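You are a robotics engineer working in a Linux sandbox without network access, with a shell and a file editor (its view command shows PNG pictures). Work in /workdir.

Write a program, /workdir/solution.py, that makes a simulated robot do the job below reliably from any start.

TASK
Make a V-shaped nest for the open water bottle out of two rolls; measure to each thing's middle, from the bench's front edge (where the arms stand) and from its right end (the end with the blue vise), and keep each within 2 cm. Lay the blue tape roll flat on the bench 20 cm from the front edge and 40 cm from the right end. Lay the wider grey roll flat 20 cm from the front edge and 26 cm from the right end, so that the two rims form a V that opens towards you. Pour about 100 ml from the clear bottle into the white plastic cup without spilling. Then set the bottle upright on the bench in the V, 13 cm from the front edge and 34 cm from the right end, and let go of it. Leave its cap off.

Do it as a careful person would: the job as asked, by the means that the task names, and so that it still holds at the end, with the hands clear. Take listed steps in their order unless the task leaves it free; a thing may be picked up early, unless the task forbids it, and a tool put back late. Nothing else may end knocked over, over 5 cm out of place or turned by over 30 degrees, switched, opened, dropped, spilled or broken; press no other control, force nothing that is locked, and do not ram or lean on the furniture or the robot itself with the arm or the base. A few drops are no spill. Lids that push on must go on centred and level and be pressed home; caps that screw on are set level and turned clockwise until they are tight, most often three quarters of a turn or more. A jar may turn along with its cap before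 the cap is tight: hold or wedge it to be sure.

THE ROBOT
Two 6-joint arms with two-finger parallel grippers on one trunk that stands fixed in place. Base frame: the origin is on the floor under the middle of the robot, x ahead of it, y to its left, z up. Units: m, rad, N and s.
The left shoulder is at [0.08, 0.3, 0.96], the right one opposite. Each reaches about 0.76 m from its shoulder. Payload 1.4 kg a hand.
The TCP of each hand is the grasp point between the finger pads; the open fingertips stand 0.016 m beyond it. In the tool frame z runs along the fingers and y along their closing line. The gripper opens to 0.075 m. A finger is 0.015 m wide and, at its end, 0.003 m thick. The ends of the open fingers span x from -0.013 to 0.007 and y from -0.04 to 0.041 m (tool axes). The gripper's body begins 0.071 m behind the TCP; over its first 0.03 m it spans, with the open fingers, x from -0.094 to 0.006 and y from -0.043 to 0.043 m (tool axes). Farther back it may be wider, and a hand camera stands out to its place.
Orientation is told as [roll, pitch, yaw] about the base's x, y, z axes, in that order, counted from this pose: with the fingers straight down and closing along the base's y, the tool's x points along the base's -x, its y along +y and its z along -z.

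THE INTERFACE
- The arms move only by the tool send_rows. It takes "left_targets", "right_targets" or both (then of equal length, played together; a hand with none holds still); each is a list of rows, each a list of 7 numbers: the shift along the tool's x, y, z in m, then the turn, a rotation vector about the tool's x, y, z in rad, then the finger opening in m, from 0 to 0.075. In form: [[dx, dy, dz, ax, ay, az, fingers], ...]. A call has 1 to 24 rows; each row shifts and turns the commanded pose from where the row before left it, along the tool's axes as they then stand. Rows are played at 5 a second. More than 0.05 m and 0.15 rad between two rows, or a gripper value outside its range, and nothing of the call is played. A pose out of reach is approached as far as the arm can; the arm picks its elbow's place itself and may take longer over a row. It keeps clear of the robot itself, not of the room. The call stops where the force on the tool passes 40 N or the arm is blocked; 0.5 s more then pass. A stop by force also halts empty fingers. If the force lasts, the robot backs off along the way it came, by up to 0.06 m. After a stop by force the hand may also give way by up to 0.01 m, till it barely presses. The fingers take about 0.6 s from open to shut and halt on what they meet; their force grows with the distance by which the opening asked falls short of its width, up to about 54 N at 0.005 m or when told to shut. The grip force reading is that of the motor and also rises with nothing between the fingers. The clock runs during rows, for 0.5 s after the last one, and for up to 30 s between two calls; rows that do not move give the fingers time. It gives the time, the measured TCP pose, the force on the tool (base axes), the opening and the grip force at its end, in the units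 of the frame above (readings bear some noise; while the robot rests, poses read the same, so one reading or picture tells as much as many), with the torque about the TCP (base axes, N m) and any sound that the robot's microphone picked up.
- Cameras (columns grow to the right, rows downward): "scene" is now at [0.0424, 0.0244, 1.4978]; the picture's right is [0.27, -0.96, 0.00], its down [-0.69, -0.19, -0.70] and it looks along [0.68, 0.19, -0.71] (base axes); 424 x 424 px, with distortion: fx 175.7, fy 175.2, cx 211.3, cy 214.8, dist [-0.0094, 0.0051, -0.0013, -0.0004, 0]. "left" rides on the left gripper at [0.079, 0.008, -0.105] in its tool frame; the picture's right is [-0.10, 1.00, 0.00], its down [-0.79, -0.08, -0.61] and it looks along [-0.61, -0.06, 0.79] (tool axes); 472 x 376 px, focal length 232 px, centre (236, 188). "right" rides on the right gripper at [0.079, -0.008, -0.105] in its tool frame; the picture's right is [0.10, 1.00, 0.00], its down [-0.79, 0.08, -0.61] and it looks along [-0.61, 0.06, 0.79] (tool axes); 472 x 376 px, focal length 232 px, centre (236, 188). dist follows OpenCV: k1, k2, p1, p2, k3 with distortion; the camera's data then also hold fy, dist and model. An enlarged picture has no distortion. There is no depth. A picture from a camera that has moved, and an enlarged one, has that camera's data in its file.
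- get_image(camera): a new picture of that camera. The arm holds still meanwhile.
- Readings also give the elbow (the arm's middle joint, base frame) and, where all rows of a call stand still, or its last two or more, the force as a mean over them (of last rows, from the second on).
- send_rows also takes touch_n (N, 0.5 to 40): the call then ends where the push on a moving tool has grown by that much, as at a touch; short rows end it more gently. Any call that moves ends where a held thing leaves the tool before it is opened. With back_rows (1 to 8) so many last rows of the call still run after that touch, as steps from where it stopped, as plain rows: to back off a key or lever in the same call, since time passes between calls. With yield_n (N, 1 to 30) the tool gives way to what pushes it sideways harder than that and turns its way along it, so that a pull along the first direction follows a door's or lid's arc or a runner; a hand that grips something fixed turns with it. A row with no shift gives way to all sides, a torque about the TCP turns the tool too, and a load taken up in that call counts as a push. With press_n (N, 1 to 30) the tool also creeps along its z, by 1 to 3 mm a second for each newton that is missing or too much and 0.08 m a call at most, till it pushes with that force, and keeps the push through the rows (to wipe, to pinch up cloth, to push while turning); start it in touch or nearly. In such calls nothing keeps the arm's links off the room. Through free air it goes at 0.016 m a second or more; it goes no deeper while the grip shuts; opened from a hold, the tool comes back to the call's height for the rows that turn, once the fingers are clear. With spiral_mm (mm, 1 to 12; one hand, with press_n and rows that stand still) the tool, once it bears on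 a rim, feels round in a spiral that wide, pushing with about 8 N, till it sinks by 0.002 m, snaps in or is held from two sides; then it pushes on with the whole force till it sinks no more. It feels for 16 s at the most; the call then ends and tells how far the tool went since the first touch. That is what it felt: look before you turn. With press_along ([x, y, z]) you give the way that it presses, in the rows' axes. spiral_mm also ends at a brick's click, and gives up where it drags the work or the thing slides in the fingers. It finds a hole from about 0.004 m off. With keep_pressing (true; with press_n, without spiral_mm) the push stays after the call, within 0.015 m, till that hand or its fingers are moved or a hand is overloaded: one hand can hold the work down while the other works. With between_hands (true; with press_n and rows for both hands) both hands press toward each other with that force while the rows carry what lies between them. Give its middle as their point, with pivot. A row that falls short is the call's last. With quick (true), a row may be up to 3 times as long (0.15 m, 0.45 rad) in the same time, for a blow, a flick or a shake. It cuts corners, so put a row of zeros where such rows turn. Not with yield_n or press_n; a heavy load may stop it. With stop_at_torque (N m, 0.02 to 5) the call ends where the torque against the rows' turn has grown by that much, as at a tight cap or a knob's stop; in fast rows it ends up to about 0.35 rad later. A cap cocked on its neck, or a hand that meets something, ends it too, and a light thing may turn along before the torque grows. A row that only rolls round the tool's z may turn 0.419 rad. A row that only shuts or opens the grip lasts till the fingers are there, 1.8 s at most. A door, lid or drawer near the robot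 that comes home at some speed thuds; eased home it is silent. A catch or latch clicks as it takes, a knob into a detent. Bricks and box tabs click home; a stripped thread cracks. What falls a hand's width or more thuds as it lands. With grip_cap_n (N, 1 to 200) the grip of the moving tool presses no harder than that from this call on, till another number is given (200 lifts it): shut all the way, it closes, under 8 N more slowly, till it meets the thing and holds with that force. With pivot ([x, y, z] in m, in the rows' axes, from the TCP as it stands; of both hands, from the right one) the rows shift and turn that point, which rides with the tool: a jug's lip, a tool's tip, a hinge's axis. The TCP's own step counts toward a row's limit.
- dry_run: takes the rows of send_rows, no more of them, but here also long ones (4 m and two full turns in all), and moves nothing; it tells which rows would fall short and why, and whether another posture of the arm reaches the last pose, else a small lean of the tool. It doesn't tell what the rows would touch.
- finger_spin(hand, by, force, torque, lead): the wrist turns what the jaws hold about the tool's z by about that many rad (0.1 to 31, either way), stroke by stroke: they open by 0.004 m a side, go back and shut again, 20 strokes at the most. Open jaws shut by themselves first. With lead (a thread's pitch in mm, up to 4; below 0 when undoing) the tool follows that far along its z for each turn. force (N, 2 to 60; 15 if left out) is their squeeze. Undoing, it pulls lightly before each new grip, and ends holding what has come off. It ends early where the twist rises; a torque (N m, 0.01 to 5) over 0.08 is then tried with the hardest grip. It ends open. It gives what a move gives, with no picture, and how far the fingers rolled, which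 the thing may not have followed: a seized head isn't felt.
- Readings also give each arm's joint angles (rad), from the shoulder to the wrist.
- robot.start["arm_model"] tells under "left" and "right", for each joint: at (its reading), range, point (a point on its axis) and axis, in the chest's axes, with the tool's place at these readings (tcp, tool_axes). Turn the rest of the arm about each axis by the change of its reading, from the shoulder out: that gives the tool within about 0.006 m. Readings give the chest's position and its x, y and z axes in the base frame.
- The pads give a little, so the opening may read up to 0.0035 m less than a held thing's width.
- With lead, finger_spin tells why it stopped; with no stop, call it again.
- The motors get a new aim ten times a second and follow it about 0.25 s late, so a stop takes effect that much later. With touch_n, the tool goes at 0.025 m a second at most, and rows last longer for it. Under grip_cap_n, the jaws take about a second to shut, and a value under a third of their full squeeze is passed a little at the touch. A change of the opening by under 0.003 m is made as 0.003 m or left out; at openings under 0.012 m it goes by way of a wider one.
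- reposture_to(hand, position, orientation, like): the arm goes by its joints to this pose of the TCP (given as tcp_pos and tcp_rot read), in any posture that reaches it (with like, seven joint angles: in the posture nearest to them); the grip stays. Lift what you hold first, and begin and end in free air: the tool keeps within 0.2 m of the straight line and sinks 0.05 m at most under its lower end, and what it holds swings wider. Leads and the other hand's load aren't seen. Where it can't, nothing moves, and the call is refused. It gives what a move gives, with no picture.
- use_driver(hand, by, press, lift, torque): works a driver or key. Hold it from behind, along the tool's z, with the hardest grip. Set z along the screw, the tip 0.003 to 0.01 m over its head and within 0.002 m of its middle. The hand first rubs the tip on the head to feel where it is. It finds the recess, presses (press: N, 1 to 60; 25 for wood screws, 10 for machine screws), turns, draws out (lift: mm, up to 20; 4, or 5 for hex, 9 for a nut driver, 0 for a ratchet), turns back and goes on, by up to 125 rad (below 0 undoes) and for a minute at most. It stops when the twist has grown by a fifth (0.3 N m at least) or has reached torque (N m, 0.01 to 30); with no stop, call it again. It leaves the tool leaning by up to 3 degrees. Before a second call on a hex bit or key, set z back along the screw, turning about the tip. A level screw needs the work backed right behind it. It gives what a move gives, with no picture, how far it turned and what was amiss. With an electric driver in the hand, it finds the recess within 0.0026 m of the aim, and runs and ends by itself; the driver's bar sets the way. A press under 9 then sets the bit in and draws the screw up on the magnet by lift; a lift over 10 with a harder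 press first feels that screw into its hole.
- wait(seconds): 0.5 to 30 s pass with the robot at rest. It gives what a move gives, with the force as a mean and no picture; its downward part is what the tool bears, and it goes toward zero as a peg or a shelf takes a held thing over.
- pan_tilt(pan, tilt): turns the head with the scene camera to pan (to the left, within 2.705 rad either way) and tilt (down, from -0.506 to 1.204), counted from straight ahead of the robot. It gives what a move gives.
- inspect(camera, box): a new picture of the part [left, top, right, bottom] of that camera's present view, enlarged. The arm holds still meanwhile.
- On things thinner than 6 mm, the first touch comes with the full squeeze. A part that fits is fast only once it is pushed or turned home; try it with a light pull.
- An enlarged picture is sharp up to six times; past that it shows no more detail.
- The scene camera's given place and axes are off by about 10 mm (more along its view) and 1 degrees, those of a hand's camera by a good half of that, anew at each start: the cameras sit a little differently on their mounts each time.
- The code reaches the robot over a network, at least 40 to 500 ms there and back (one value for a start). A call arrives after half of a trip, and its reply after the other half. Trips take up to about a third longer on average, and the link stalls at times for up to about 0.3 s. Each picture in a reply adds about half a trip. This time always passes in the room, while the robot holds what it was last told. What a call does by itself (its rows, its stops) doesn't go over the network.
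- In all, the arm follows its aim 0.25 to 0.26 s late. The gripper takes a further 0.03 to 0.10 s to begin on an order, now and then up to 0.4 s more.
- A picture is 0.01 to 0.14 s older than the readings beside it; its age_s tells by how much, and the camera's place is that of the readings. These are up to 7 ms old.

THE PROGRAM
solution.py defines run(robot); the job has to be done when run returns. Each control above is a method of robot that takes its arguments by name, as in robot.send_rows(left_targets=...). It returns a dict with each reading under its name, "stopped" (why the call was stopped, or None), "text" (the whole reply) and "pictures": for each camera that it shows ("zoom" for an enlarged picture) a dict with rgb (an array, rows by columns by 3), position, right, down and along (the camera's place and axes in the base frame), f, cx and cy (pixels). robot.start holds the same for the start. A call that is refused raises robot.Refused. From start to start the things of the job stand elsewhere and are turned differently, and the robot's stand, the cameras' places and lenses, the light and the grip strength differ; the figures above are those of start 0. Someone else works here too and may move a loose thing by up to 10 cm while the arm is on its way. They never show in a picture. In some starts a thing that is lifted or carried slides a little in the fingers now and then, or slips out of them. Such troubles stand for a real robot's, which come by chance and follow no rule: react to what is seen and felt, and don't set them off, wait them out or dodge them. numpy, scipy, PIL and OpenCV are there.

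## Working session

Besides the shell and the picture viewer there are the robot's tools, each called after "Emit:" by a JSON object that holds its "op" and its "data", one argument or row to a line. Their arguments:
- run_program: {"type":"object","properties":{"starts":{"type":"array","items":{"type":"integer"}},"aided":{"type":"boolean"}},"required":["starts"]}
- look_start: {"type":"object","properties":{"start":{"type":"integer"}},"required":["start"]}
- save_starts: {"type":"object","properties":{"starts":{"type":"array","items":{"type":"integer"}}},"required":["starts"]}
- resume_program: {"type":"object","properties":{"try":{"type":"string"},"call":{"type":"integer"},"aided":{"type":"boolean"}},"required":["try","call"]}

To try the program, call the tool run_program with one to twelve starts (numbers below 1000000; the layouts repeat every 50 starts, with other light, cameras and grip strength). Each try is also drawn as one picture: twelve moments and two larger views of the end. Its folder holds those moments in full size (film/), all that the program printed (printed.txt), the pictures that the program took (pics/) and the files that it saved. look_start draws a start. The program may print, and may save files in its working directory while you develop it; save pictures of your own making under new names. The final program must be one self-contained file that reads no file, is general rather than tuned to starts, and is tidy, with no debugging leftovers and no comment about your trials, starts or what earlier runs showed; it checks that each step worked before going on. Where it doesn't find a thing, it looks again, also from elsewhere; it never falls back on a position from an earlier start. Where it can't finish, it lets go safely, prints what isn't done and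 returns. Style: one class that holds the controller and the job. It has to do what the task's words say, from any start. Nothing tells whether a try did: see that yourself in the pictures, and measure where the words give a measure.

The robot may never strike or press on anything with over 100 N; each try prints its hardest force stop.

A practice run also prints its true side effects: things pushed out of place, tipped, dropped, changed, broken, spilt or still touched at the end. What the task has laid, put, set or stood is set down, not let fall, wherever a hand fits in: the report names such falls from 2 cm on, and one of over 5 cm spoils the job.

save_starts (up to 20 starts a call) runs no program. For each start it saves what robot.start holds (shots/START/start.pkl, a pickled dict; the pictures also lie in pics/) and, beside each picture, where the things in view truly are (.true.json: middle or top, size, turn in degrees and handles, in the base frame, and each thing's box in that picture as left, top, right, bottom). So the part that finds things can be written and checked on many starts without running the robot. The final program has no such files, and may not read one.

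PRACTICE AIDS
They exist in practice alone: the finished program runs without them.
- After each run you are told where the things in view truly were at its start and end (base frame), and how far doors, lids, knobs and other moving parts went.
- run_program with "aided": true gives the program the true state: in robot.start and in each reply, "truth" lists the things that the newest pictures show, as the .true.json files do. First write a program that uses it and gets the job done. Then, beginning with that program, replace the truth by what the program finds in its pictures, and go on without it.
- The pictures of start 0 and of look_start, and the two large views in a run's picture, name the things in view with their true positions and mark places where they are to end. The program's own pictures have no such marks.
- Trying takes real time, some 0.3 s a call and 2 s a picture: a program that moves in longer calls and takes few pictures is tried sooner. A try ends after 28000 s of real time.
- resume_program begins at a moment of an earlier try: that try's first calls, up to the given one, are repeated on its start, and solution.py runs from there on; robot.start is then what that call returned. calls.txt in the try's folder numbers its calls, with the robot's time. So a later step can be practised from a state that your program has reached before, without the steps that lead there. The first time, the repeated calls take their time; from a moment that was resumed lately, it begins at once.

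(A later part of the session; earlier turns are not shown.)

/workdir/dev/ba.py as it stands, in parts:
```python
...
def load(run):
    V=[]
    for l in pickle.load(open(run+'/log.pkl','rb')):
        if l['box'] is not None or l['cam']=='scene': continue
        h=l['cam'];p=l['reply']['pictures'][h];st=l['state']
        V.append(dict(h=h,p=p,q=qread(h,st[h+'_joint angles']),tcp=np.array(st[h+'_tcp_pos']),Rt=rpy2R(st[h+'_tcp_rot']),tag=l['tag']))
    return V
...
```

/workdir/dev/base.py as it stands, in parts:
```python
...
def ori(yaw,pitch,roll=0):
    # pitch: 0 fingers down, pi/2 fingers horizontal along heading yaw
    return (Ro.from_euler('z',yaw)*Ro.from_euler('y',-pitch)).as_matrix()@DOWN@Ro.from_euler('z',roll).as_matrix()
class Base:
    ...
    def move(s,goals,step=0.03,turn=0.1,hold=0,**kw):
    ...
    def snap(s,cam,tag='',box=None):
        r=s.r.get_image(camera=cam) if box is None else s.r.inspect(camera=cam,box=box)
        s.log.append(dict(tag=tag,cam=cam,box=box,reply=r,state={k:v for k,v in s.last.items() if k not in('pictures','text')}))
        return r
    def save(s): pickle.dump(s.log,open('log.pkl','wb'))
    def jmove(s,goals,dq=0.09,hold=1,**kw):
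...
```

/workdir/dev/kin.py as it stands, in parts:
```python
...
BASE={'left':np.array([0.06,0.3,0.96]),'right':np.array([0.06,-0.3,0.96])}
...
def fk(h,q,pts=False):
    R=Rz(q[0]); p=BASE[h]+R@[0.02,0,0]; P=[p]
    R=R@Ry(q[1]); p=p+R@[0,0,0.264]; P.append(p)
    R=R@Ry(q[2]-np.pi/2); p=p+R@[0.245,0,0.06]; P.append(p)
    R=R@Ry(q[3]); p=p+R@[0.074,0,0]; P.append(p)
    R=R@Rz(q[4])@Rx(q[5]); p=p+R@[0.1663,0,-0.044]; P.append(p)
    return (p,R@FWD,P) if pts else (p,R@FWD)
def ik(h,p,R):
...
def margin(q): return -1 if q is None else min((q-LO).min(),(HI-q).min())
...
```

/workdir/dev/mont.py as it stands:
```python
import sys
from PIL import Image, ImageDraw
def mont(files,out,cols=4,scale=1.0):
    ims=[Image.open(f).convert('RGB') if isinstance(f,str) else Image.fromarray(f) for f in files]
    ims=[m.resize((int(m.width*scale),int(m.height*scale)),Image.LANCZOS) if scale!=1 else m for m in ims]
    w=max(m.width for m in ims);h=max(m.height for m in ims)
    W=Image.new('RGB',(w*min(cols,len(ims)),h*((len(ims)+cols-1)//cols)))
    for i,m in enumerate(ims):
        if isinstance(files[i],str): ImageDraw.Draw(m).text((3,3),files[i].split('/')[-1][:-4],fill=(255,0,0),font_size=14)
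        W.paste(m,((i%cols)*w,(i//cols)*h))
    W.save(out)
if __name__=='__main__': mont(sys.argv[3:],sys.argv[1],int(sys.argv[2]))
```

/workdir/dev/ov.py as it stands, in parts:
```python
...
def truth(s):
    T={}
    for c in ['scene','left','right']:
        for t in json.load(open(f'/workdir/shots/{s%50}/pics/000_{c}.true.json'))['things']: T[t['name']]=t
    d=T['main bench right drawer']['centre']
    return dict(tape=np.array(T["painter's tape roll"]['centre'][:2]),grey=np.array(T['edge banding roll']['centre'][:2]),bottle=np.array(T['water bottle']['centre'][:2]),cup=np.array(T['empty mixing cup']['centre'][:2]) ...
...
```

View /workdir/pics/a.png

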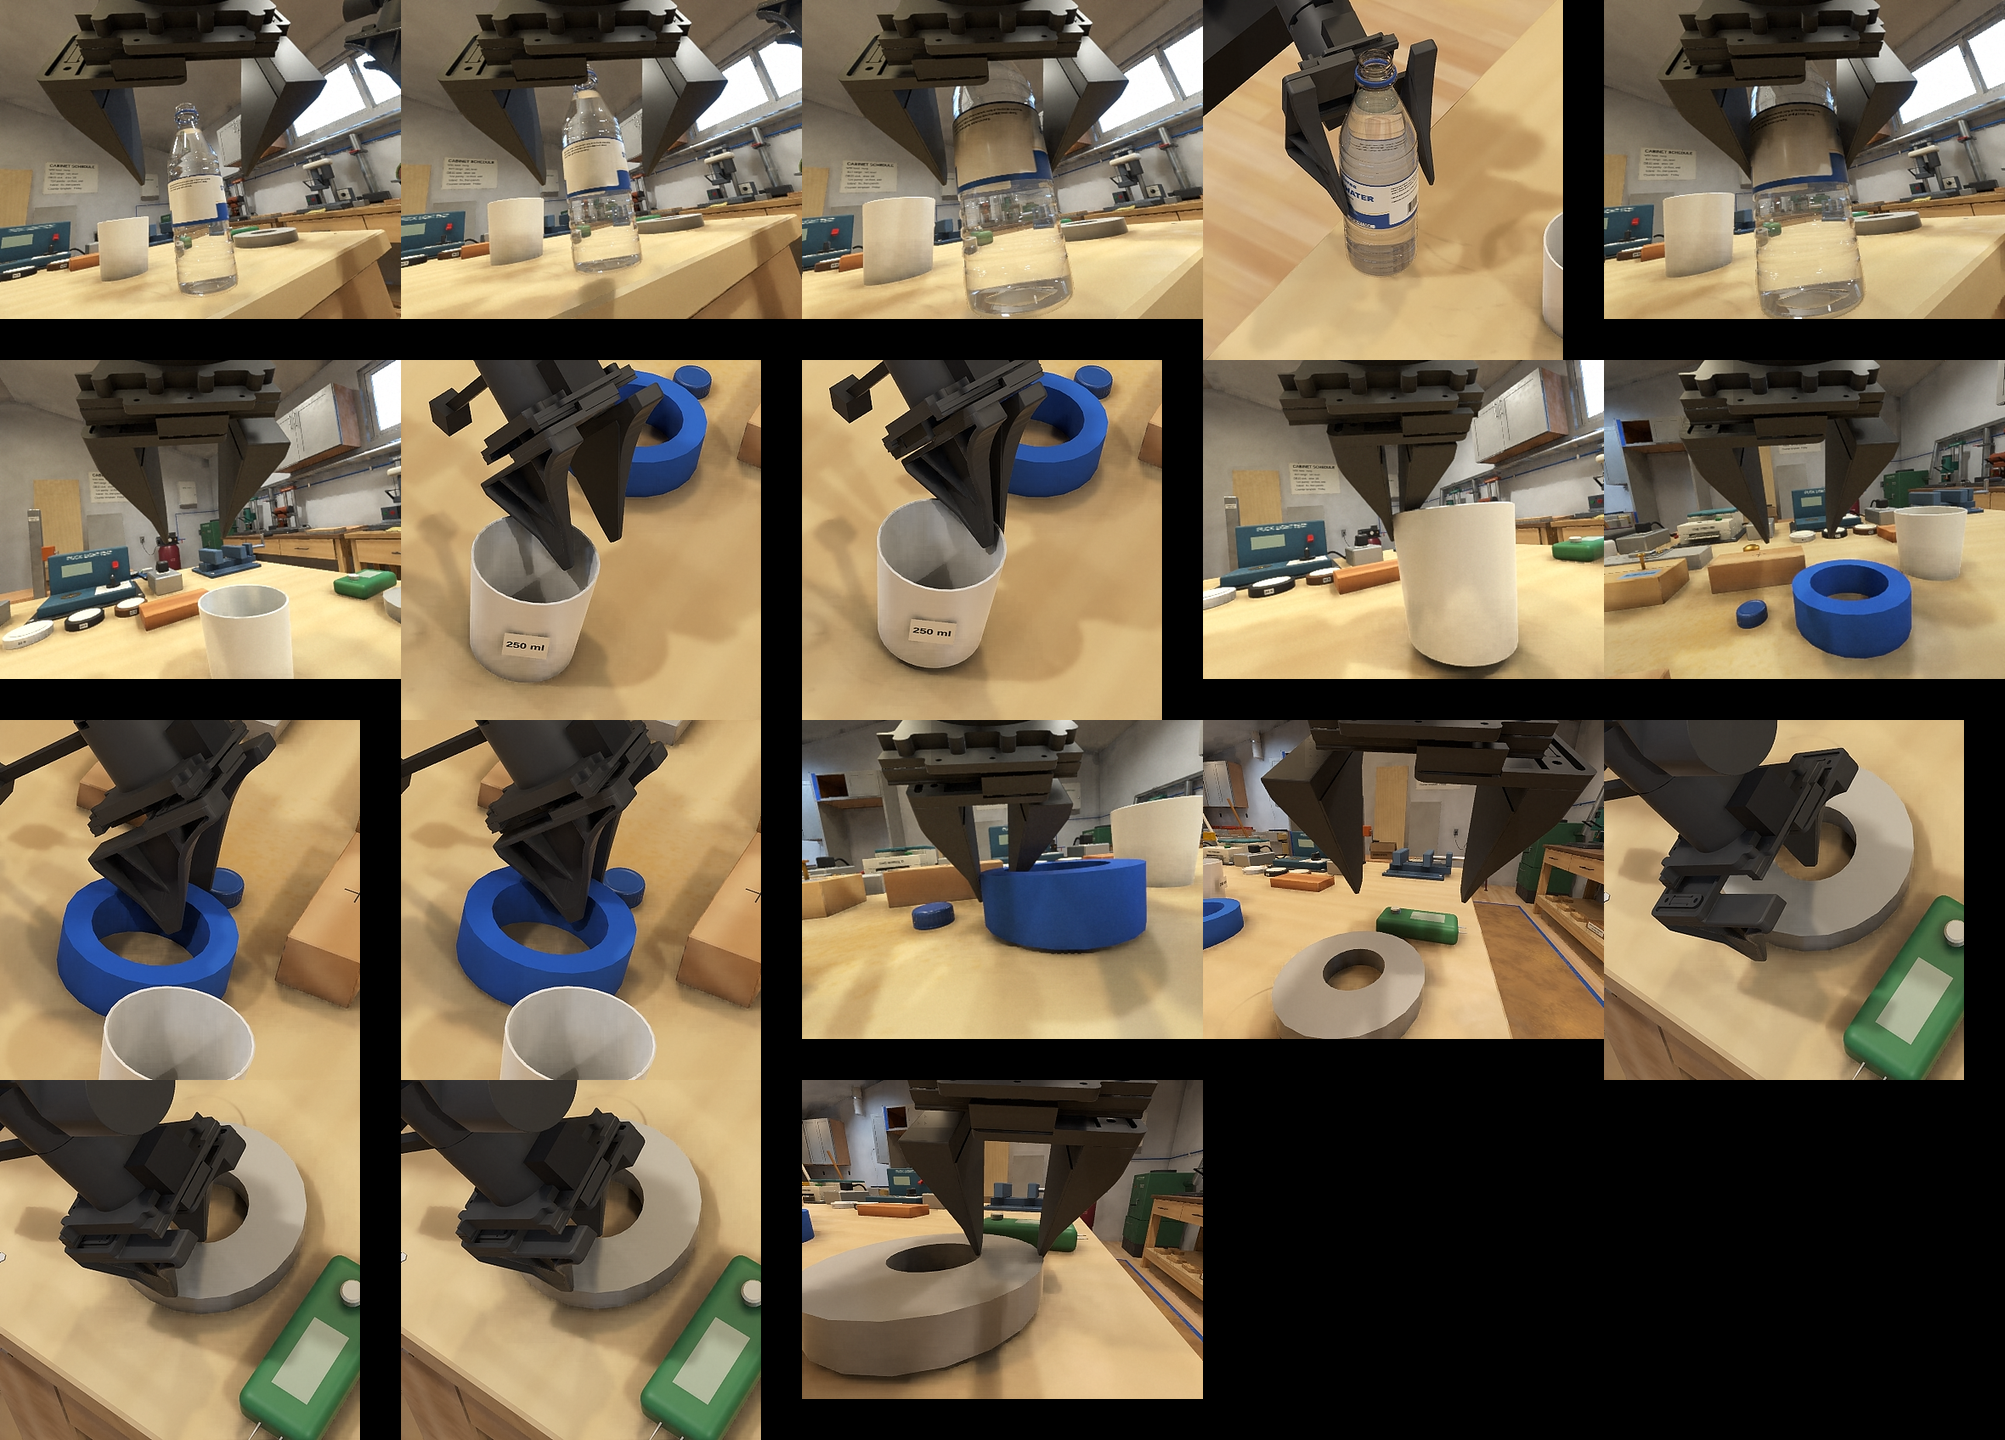

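```bash
cd /workdir
python3 - <<'E'
import sys; sys.path.insert(0,'dev')
from ov import *
rows=[]
for s in range(50):
    T=truth(s); c=T['corner']; cu=T['cup']-c; d=cu-[.2,.4]
    rows.append((np.linalg.norm(d),s,cu,T['bottle']-c,T['tape']-c,c))
for d,s,cu,b,t,c in sorted(rows,key=lambda r:r[0]): print('%2d d=%.3f cup %.3f %.3f bot %.3f %.3f tape %.3f %.3f corner %.3f %.2f'%(s,d,*cu,*b,*t,*c))
E
cat > dev/meas.py <<'E'
from ba2 import *
L=pickle.load(open('runs/007_start25/log.pkl','rb'))
out=[]
for tag in ['cup at','bottle at','tape at','edge at']:
    l=[l for l in L if l['tag']==tag and l['cam']=='scene'][0]; out.append(cv2.resize(l['reply']['pictures']['zoom']['rgb'],None,fx=2,fy=2,interpolation=cv2.INTER_CUBIC))
mont(out[:2],'pics/a.png',2)
E
python3 dev/meas.py
```

```text
 3 d=0.019 cup 0.219 0.400 bot 0.058 0.395 tape 0.198 0.620 corner 0.372 -0.35
 0 d=0.027 cup 0.222 0.415 bot 0.095 0.418 tape 0.191 0.610 corner 0.422 -0.30
11 d=0.034 cup 0.199 0.434 bot 0.036 0.418 tape 0.186 0.565 corner 0.422 -0.40
 7 d=0.037 cup 0.227 0.425 bot 0.098 0.500 tape 0.198 0.620 corner 0.422 -0.40
30 d=0.040 cup 0.239 0.391 bot 0.070 0.523 tape 0.215 0.539 corner 0.472 -0.35
 4 d=0.042 cup 0.215 0.439 bot 0.056 0.585 tape 0.198 0.620 corner 0.472 -0.35
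13 d=0.043 cup 0.228 0.433 bot 0.127 0.520 tape 0.193 0.644 corner 0.372 -0.35
45 d=0.046 cup 0.221 0.441 bot 0.054 0.467 tape 0.198 0.620 corner 0.422 -0.35
38 d=0.048 cup 0.244 0.420 bot 0.041 0.444 tape 0.198 0.620 corner 0.372 -0.35
39 d=0.049 cup 0.248 0.409 bot 0.073 0.520 tape 0.198 0.620 corner 0.372 -0.35
 6 d=0.049 cup 0.202 0.449 bot 0.087 0.567 tape 0.198 0.620 corner 0.422 -0.40
25 d=0.050 cup 0.237 0.433 bot 0.054 0.397 tape 0.215 0.660 corner 0.422 -0.35
46 d=0.050 cup 0.198 0.450 bot 0.069 0.461 tape 0.198 0.620 corner 0.422 -0.35
20 d=0.051 cup 0.209 0.450 bot 0.042 0.497 tape 0.198 0.620 corner 0.422 -0.40
19 d=0.051 cup 0.233 0.439 bot 0.081 0.491 tape 0.198 0.620 corner 0.372 -0.35
32 d=0.051 cup 0.188 0.450 bot 0.076 0.636 tape 0.212 0.630 corner 0.372 -0.35
23 d=0.054 cup 0.245 0.430 bot 0.076 0.403 tape 0.181 0.653 corner 0.372 -0.35
31 d=0.060 cup 0.245 0.440 bot 0.042 0.532 tape 0.184 0.633 corner 0.422 -0.35
15 d=0.061 cup 0.231 0.453 bot 0.057 0.409 tape 0.198 0.620 corner 0.372 -0.30
 5 d=0.067 cup 0.227 0.461 bot 0.089 0.461 tape 0.198 0.620 corner 0.372 -0.35
29 d=0.069 cup 0.172 0.463 bot 0.069 0.528 tape 0.198 0.620 corner 0.472 -0.35
33 d=0.070 cup 0.233 0.462 bot 0.067 0.482 tape 0.176 0.618 corner 0.422 -0.40
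43 d=0.070 cup 0.240 0.458 bot 0.062 0.470 tape 0.198 0.620 corner 0.422 -0.35
17 d=0.071 cup 0.210 0.470 bot 0.042 0.598 tape 0.189 0.615 corner 0.472 -0.35
22 d=0.071 cup 0.204 0.471 bot 0.034 0.497 tape 0.210 0.628 corner 0.422 -0.30
21 d=0.073 cup 0.224 0.469 bot 0.120 0.529 tape 0.216 0.668 corner 0.422 -0.30
28 d=0.074 cup 0.204 0.474 bot 0.077 0.498 tape 0.197 0.645 corner 0.372 -0.35
44 d=0.074 cup 0.208 0.474 bot 0.061 0.553 tape 0.205 0.649 corner 0.372 -0.35
14 d=0.075 cup 0.246 0.459 bot 0.062 0.545 tape 0.198 0.620 corner 0.422 -0.40
48 d=0.075 cup 0.228 0.470 bot 0.072 0.386 tape 0.198 0.620 corner 0.422 -0.35
24 d=0.077 cup 0.188 0.476 bot 0.073 0.407 tape 0.198 0.620 corner 0.472 -0.35
42 d=0.077 cup 0.243 0.464 bot 0.028 0.496 tape 0.198 0.620 corner 0.422 -0.40
27 d=0.079 cup 0.220 0.476 bot 0.076 0.598 tape 0.198 0.620 corner 0.372 -0.35
26 d=0.081 cup 0.166 0.473 bot 0.039 0.612 tape 0.181 0.660 corner 0.422 -0.40
16 d=0.081 cup 0.203 0.481 bot 0.042 0.532 tape 0.198 0.620 corner 0.372 -0.30
49 d=0.082 cup 0.139 0.455 bot 0.065 0.635 tape 0.198 0.620 corner 0.472 -0.35
47 d=0.083 cup 0.227 0.479 bot 0.070 0.629 tape 0.215 0.629 corner 0.372 -0.35
40 d=0.085 cup 0.193 0.485 bot 0.066 0.581 tape 0.198 0.620 corner 0.472 -0.40
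12 d=0.087 cup 0.247 0.473 bot 0.070 0.392 tape 0.198 0.620 corner 0.472 -0.35
41 d=0.088 cup 0.193 0.488 bot 0.090 0.456 tape 0.195 0.656 corner 0.422 -0.40
35 d=0.091 cup 0.211 0.490 bot 0.039 0.426 tape 0.198 0.620 corner 0.372 -0.40
37 d=0.093 cup 0.212 0.492 bot 0.049 0.427 tape 0.198 0.620 corner 0.422 -0.40
 2 d=0.093 cup 0.192 0.493 bot 0.059 0.606 tape 0.198 0.620 corner 0.372 -0.40
 1 d=0.098 cup 0.213 0.497 bot 0.061 0.581 tape 0.190 0.651 corner 0.422 -0.35
36 d=0.099 cup 0.241 0.490 bot 0.070 0.617 tape 0.209 0.620 corner 0.472 -0.35
 8 d=0.110 cup 0.240 0.502 bot 0.051 0.446 tape 0.192 0.628 corner 0.422 -0.40
18 d=0.110 cup 0.247 0.499 bot 0.033 0.430 tape 0.211 0.632 corner 0.372 -0.40
34 d=0.111 cup 0.098 0.444 bot 0.079 0.580 tape 0.204 0.639 corner 0.372 -0.40
 9 d=0.114 cup 0.103 0.460 bot 0.062 0.584 tape 0.198 0.620 corner 0.472 -0.35
10 d=0.116 cup 0.158 0.508 bot 0.057 0.473 tape 0.204 0.654 corner 0.372 -0.35
```

View /workdir/pics/a.png

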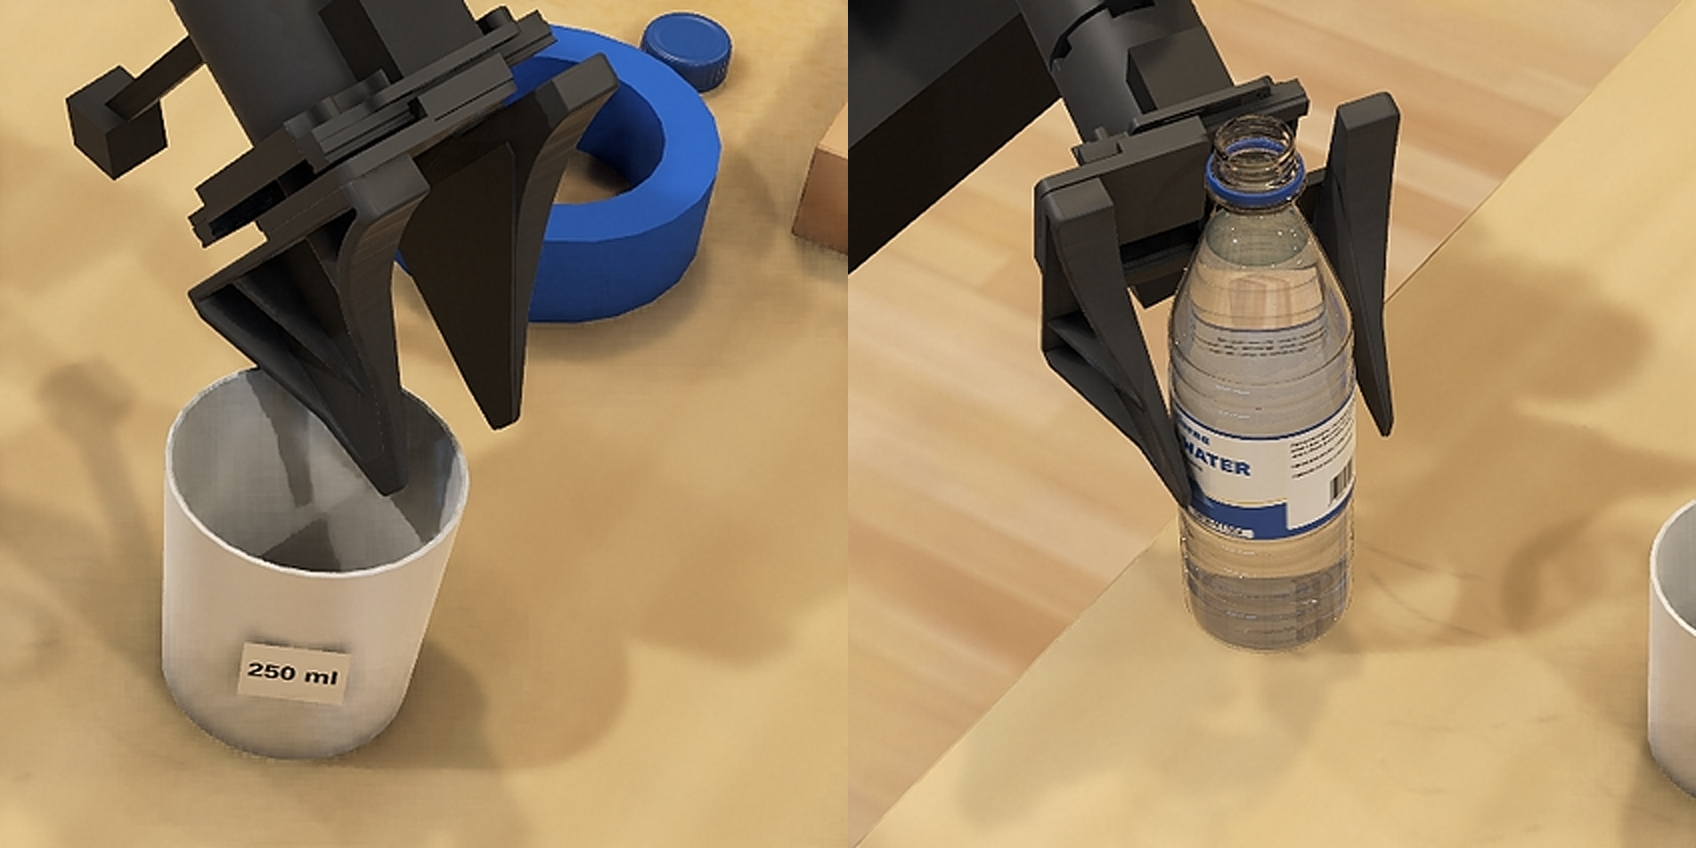

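```bash
cd /workdir; tail -2 runs/007_start25/calls.txt; cat > dev/p4.py <<'E'
import pickle
SC=dict(position=np.array([0.884,-0.533,1.607]))
def az(h,p): return np.arctan2(p[1]-BASE[h][1],p[0]-BASE[h][0])
def box(p,X,half):
    c=(np.array(X)-p['position'])@np.array([p['right'],p['down'],p['along']]).T
    u,v=p['f']*c[0]/c[2]+p['cx'],p['f']*c[1]/c[2]+p['cy']; k=p['f']*half/c[2]; H,W=p['rgb'].shape[:2]
    return [int(max(0,u-k)),int(max(0,v-k)),int(min(W,u+k)),int(min(H,v+k))]
def lookpose(h,X):
    rng=np.random.default_rng(0); best=(-9,None)
    for q in rng.uniform([-.2,-.3,.3,.3,-1.2,-1.95],[.9,.8,1.5,1.45,1.2,1.95],(20000,6)):
        p,R=fk(h,q)
        if p[2]<1.15 or p[1]>-0.02: continue
        o=p+R@[0.079,-0.008,-0.105]; d=X-o; c=np.array([[.1,1,0],[-.79,.08,-.61],[-.61,.06,.79]])@(R.T@d)
        if c[2]<0.1: continue
        u,v=236+232*c[0]/c[2],188+232*c[1]/c[2]
        if not(90<u<382 and 55<v<110): continue
        s=-d[2]/np.linalg.norm(d)
        if s>best[0]: best=(s,q,o)
    print('look',best,np.degrees(np.arcsin(best[0]))); return fk(h,best[1])
def run(robot):
    b=Base(robot); L,R_='left','right'; up=np.array([0,0,1.])
    b.w={L:0.075,R_:0.0}
    sc=b.snap('scene','all')['pictures']['scene']
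    cup=np.array([0.707,0.172,0.945]); c=np.array([0.483,-0.028])
    p=np.array([c[0],c[1],0.945]); a=az(L,p); R=ori(a,np.radians(70)); f=np.array([np.cos(a),np.sin(a),0])
    b.jmove({L:(p-0.1*f+0.02*up,R)})
    b.move({L:(p-0.06*f,R)},step=0.02); b.move({L:(p+0.003*f,R)},step=0.01,hold=1)
    b.move({L:(p,R,0.0)},hold=6,grip_cap_n=40)
    b.move({L:(p+0.085*up,R)},step=0.01,hold=1)
    b.jmove({R_:lookpose(R_,cup)})
    rp=b.snap(R_,'cup0')['pictures'][R_]
    b.snap(R_,'cup0',box(rp,cup-0.02*up,0.07))
    a=az(L,cup)-0.2; f=np.array([np.cos(a),np.sin(a),0]); d=np.array([-f[1],f[0],0]); k=np.cross(up,d)
    def pose(th):
        t=np.radians(th); Q=Ro.from_rotvec(k*t).as_matrix()
        lip=cup+d*np.interp(th,[0,45,60],[-0.09,-0.02,-0.012])+up*np.interp(th,[0,45,60,80,100],[0.19,0.09,0.06,0.045,0.045])
        return lip-Q@(up*0.128+d*0.011),Q@ori(a,np.radians(70))
    bias=np.zeros(3); rb=np.zeros(3)
    for th in [0,0,15,30,45,50,55,60,64,68,72,75,78,80,82,60,30,0]:
        p,R=pose(th); print('theta',th,margin(ik(L,p,R)))
        b.move({L:(p+bias,Ro.from_rotvec(rb).as_matrix()@R)},step=0.015,turn=0.04,hold=6 if th>=55 else 1)
        pm,Rm=b.pose(L); bias+=0.7*(p-pm); rb+=0.7*Ro.from_matrix(R@Rm.T).as_rotvec()
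        ax=Rm@ori(0,np.radians(70)).T@up
        print('   tilt',np.degrees(np.arccos(ax[2])).round(1),[l for l in b.last['text'].split('\n') if 'sound' in l or 'hear' in l])
        if th>=60 or th==0:
            r=b.snap('scene','s%d'%th,box(sc,cup-0.07*d,0.17)); b.snap(R_,'cup%d'%th,box(rp,cup-0.02*up,0.07))
            print([t for t in r['truth'] if 'cup' in t['name'] or 'bottle' in t['name']])
    p=np.array([0.545,-0.01,0.945]); a=az(L,p); R=ori(a,np.radians(70)); f=np.array([np.cos(a),np.sin(a),0])
    b.move({L:(p+0.08*up,R)},step=0.015); b.move({L:(p,R)},step=0.006,hold=1)
    b.move({L:(p,R,0.075)},hold=4); b.move({L:(p-0.09*f,R)},step=0.015)
    b.snap('scene','end',box(sc,p,0.13))
    b.save()
E
cat dev/kin.py dev/base.py dev/p4.py > solution.py
```

```text
76 109.1 s send_rows
77 114.0 s send_rows
```

Emit:
{"op": "resume_program", "data": {
  "try": "runs/007_start25",
  "call": 77,
  "aided": true
}}

```text
start 25: the program ran to its end; ended at 201 s after 57 calls; force stops 0; side effects: tint cup was pushed out of place; picture: runs/008_start25/film.png
truly, at the start (base frame, m): painter's tape roll middle [0.637, 0.31, 0.878], turned 1.0 degrees; main bench top top [0.55, 0.35, 0.86], turned -90.0 degrees; edge banding roll middle [0.599, -0.206, 0.871], turned 171.0 degrees; water bottle middle [0.476, 0.047, 0.966], turned -21.0 degrees; empty mixing cup middle [0.659, 0.083, 0.903], turned 24.0 degrees; oak flooring sample middle [0.55, 0.52, 0.871], turned -90.0 degrees; main bench middle drawer middle [0.601, 0.35, 0.719], slid to 0.0 (shut 0.0, open 0.36); lid middle [0.65, 0.41, 0.866], turned -90.0 degrees; moisture meter middle [0.72, -0.257, 0.874], turned -90.0 degrees; moisture meter button middle [0.72, -0.215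, 0.893], slid to -0.0 (shut 0.0, open 0.004); main bench right drawer middle [0.601, -0.077, 0.719], slid to 0.0 (shut 0.0, open 0.36); oak filler block middle [0.74, 0.41, 0.88], turned -90.0 degrees; right cleat screw middle [0.74, 0.57, 0.913], slid to 0.0 (shut 0.0, open 0.02)
truly, at the end (base frame, m): painter's tape roll middle [0.746, 0.088, 0.878], turned -42.0 degrees; main bench top top [0.55, 0.35, 0.86], turned -90.0 degrees; edge banding roll middle [0.618, -0.106, 0.871], turned -170.0 degrees; water bottle middle [0.546, -0.003, 0.966], turned -21.0 degrees; empty mixing cup middle [0.714, 0.185, 0.903], turned 40.0 degrees; main bench right drawer middle [0.601, -0.077, 0.719], slid to 0.0 (shut 0.0, open 0.36); moisture meter button middle [0.72, -0.215, 0.893], slid to -0.0 (shut 0.0, open 0.004); moisture meter middle [0.72, -0.257, 0.874], turned -90.0 degrees; main bench middle drawer middle [0.601, 0.35, 0.719], slid to 0.0 (shut 0.0, open 0.36); cedar offcut middle [0.875, 0.08, 0.872], turned -90.0 degrees; lid middle [0.65, 0.41, 0.866], turned -90.0 degrees
truly, parts that move: main bench middle drawer slides from 0 (shut) to 360 (open) mm: 0 at the start, 0 to 0 on the way, 0 at the end; moisture meter button slides from 0 (shut) to 4 (open) mm: -0 at the start, -0 to -0 on the way, -0 at the end; main bench right drawer slides from 0 (shut) to 360 (open) mm: 0 at the start, 0 to 0 on the way, 0 at the end; right cleat screw slides from 0 (shut) to 20 (open) mm: 0 at the start, 0 to 0 on the way, 0 at the end
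oot_top_z': [0.859, 0.952]}]
theta 80 0.6861024500728996
173.9 left goal [0.6521 0.0406 1.0064] err [ 0.001   0.0017 -0.0213] [2.8 2.5 0.7] F [-0.2, -0.8, -1.1] w 0.0616 34.4 []
   tilt 79.4 []
[{'name': 'water bottle', 'centre': [0.66, 0.064, 0.982], 'size': [0.064, 0.064, 0.213], 'yaw': -17.0, 'tilt': 78, 'foot_top_z': [0.923, 1.041]}, {'name': 'empty mixing cup', 'centre': [0.708, 0.177, 0.906], 'size': [0.084, 0.082, 0.085], 'yaw': 45.0, 'tilt': 6, 'foot_top_z': [0.859, 0.954]}]
theta 82 0.6466570422461384
176.8 left goal [0.652  0.0407 1.0063] err [ 0.0013  0.0017 -0.0168] [2.3 2.1 0.8] F [-1.4, 0.7, -0.5] w 0.0616 34.0 []
   tilt 82.1 []
[{'name': 'water bottle', 'centre': [0.66, 0.064, 0.985], 'size': [0.064, 0.064, 0.213], 'yaw': -18.0, 'tilt': 80, 'foot_top_z': [0.93, 1.04]}, {'name': 'empty mixing cup', 'centre': [0.708, 0.176, 0.907], 'size': [0.084, 0.082, 0.085], 'yaw': 46.0, 'tilt': 8, 'foot_top_z': [0.858, 0.956]}]
theta 60 0.99156574777466
181.2 left goal [0.6564 0.0518 0.9693] err [-0.002  -0.002  -0.0198] [ 1.7  0.6 -0.7] F [0.2, -0.7, -3.8] w 0.0616 33.9 []
   tilt 60.0 []
[{'name': 'water bottle', 'centre': [0.66, 0.068, 0.953], 'size': [0.064, 0.064, 0.213], 'yaw': -16.0, 'tilt': 59, 'foot_top_z': [0.867, 1.04]}, {'name': 'empty mixing cup', 'centre': [0.714, 0.182, 0.903], 'size': [0.084, 0.082, 0.085], 'yaw': 43.0, 'tilt': 0, 'foot_top_z': [0.86, 0.945]}]
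theta 30 1.2454423033476094
185.4 left goal [0.663  0.0651 0.9825] err [-0.0072 -0.0012 -0.0307] [-0.2  4.3 -0.6] F [1.4, -1.1, -3.8] w 0.0616 34.2 []
   tilt 33.2 []
theta 0 1.2288978643562887
189.5 left goal [0.6735 0.0799 1.0343] err [-0.0118  0.0072 -0.0637] [2.5 9.1 0.6] F [7.3, -1.3, -5.7] w 0.0616 34.1 []
   tilt 6.1 []
[{'name': 'water bottle', 'centre': [0.663, 0.091, 0.985], 'size': [0.064, 0.064, 0.213], 'yaw': -11.0, 'tilt': 4, 'foot_top_z': [0.876, 1.094]}, {'name': 'empty mixing cup', 'centre': [0.714, 0.185, 0.903], 'size': [0.084, 0.082, 0.085], 'yaw': 40.0, 'tilt': 0, 'foot_top_z': [0.86, 0.945]}]
192.9 left goal [ 0.545 -0.01   1.025] err [-0.0082  0.0086 -0.0482] [4.4 7.  0.4] F [5.6, -3.2, -3.1] w 0.0616 33.7 []
196.6 left goal [ 0.545 -0.01   0.945] err [-0.001   0.0022  0.0044] [0.3 0.7 0.3] F [-0.9, 1.0, 3.6] w 0.0616 34.4 []
198.5 left goal [ 0.545 -0.01   0.945] err [0.0011 0.0006 0.0088] [-0.3 -0.3  0.3] F [-0.6, -0.4, 1.9] w 0.0748 0.0 []
200.4 left goal [0.4692 0.0385 0.945 ] err [ 0.0017 -0.0008 -0.0045] [0.4 0.8 0.2] F [5.5, -3.5, -0.1] w 0.0748 0.1 []
```

```bash
cd /workdir; sed "s/'size': \[[^]]*\], //g; s/'name': //g; s/, 'foot_top_z': \[[^]]*\]//g; s/'centre': //g" runs/008_start25/printed.txt | cut -c1-150 | grep -v "^theta" | head -42; python3 - <<'E'
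import sys; sys.path.insert(0,'dev')
from mont import *; import pickle,numpy as np
L=pickle.load(open('runs/008_start25/log.pkl','rb'))
print([l['tag'] for l in L])
ims=[list(l['reply']['pictures'].values())[0]['rgb'] for l in L]
mont([ims[i] for i in [1,2,7,8,11,12,13,14,15,16,17,18,19,20,21,22,23,24,26,27]],'pics/a.png',5,0.85)
E
```

```text
119.6 left goal [0.404  0.0333 0.965 ] err [0.002  0.0003 0.0049] [-0.4 -0.4  0.4] F [0.5, 0.7, 1.0] w 0.075 0.1
120.9 left goal [0.4356 0.0088 0.945 ] err [-0.0016  0.0033 -0.0015] [0.2 0.4 0.4] F [-5.6, 4.3, 1.1] w 0.075 0.0 []
123.2 left goal [ 0.4854 -0.0298  0.945 ] err [-0.0002  0.0024  0.0034] [-0.6 -0.6  0.3] F [-3.7, 2.8, -0.1] w 0.075 0.0 []
125.3 left goal [ 0.483 -0.028  0.945] err [ 0.0012 -0.0012  0.0041] [-1.  -0.4 -0.1] F [0.1, 0.9, 0.4] w 0.0618 35.3 []
128.0 left goal [ 0.483 -0.028  1.03 ] err [-0.0131  0.0097 -0.0568] [ 5.4  7.8 -0.1] F [-0.1, -0.3, -7.9] w 0.0616 34.4 []
look (np.float64(0.7455339256565081), array([0.2395, 0.449 , 0.6142, 0.9385, 0.4248, 1.9011]), array([ 0.4232, -0.0738,  1.365 ])) 48.20497961506846
136.5 right goal [ 0.5349 -0.0745  1.2953] err [-0.0004 -0.0053 -0.0014] [-0.7 -0.2 -0.8] F [-6.9, -2.0, -8.4] w 0.0 38.3
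141.0 left goal [0.6681 0.0788 1.007 ] err [-0.0188  0.003  -0.0494] [ 2.6  8.3 -0.2] F [-7.4, 2.6, -6.0] w 0.0616 34.9 []
   tilt 8.7 []
[{'water bottle', [0.65, 0.082, 0.973], 'yaw': -12.0, 'tilt': 7}, {'empty mixing cup', [0.712, 0.181, 0.903], 'yaw': 42.0, 'tilt': 0}]
143.0 left goal [0.6813 0.0767 1.0416] err [-0.0185  0.0034 -0.0585] [ 3.  10.  -0.1] F [-11.1, 4.1, -5.8] w 0.0616 34.2 []
   tilt 4.3 []
[{'water bottle', [0.662, 0.081, 0.998], 'yaw': -12.0, 'tilt': 2}, {'empty mixing cup', [0.712, 0.181, 0.903], 'yaw': 42.0, 'tilt': 0}]
145.8 left goal [0.6814 0.0671 1.0322] err [-0.0109  0.0048 -0.0458] [3.2 7.8 0.5] F [-0.5, -0.2, -1.8] w 0.0616 34.8 []
   tilt 14.1 []
148.1 left goal [0.6747 0.0599 1.0104] err [-0.0105  0.0045 -0.0482] [3.2 8.3 0.9] F [0.5, -1.1, -1.9] w 0.0616 35.0 []
   tilt 29.9 []
150.4 left goal [0.6726 0.0584 1.0003] err [-0.0081  0.0042 -0.0484] [3.1 8.2 0.8] F [-1.8, -0.1, -2.1] w 0.0616 34.5 []
   tilt 45.1 []
151.9 left goal [0.6688 0.0547 0.9994] err [-0.0056  0.004  -0.0467] [3.2 7.7 1. ] F [-0.1, -0.2, -2.7] w 0.0616 34.2 []
   tilt 49.7 []
154.4 left goal [0.6652 0.0518 0.9978] err [-0.0055  0.0025 -0.0482] [3.  7.8 0.9] F [1.2, -0.9, -2.8] w 0.0616 34.3 []
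   tilt 55.2 []
156.9 left goal [0.6634 0.0506 0.9984] err [-0.0047  0.002  -0.0454] [3.  7.3 0.7] F [-1.3, -0.7, -2.8] w 0.0616 34.0 []
   tilt 59.9 []
[{'water bottle', [0.664, 0.071, 0.956], 'yaw': -14.0, 'tilt': 58}, {'empty mixing cup', [0.712, 0.181, 0.903], 'yaw': 42.0, 'tilt': 0}]
159.7 left goal [0.6613 0.048  1.0019] err [-0.0035  0.0024 -0.0437] [3.3 7.  0.8] F [-0.3, -0.2, -2.1] w 0.0616 34.7 []
   tilt 63.5 []
[{'water bottle', [0.663, 0.07, 0.96], 'yaw': -15.0, 'tilt': 62}, {'empty mixing cup', [0.712, 0.181, 0.903], 'yaw': 42.0, 'tilt': 0}]
162.6 left goal [0.659  0.0452 1.0057] err [-0.0015  0.0021 -0.0402] [3.1 6.  0.8] F [2.0, -1.0, -3.6] w 0.0616 34.2 []
   tilt 67.7 []
[{'water bottle', [0.663, 0.068, 0.965], 'yaw': -15.0, 'tilt': 66}, {'empty mixing cup', [0.712, 0.181, 0.903], 'yaw': 43.0, 'tilt': 0}]
165.4 left goal [0.6564 0.0433 1.0084] err [ 0.0003  0.0023 -0.0356] [2.7 5.5 0.9] F [1.1, -0.7, -1.2] w 0.0616 34.0 []
   tilt 72.1 []
[{'water bottle', [0.663, 0.067, 0.972], 'yaw': -16.0, 'tilt': 70}, {'empty mixing cup', [0.711, 0.18, 0.903], 'yaw': 44.0, 'tilt': 2}]
168.2 left goal [0.6542 0.0419 1.0086] err [ 0.0009  0.0023 -0.0312] [2.8 4.5 0.8] F [0.6, -0.4, -0.9] w 0.0616 34.5 []
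   tilt 74.6 []
[{'water bottle', [0.662, 0.066, 0.975], 'yaw': -17.0, 'tilt': 73}, {'empty mixing cup', [0.71, 0.179, 0.904], 'yaw': 45.0, 'tilt': 3}]
171.1 left goal [0.6528 0.041  1.0087] err [ 0.0011  0.0021 -0.0256] [2.5 3.5 0.8] F [1.6, -0.4, -1.1] w 0.0616 34.2 []
   tilt 77.7 []
[{'water bottle', [0.661, 0.065, 0.98], 'yaw': -17.0, 'tilt': 76}, {'empty mixing cup', [0.709, 0.178, 0.905], 'yaw': 45.0, 'tilt': 5}]
173.9 left goal [0.6521 0.0406 1.0064] err [ 0.001   0.0017 -0.0213] [2.8 2.5 0.7] F [-0.2, -0.8, -1.1] w 0.0616 34.4 []
['all', 'cup0', 'cup0', 's0', 'cup0', 's0', 'cup0', 's60', 'cup60', 's64', 'cup64', 's68', 'cup68', 's72', 'cup72', 's75', 'cup75', 's78', 'cup78', 's80', 'cup80', 's82', 'cup82', 's60', 'cup60', 's0', 'cup0', 'end']
```

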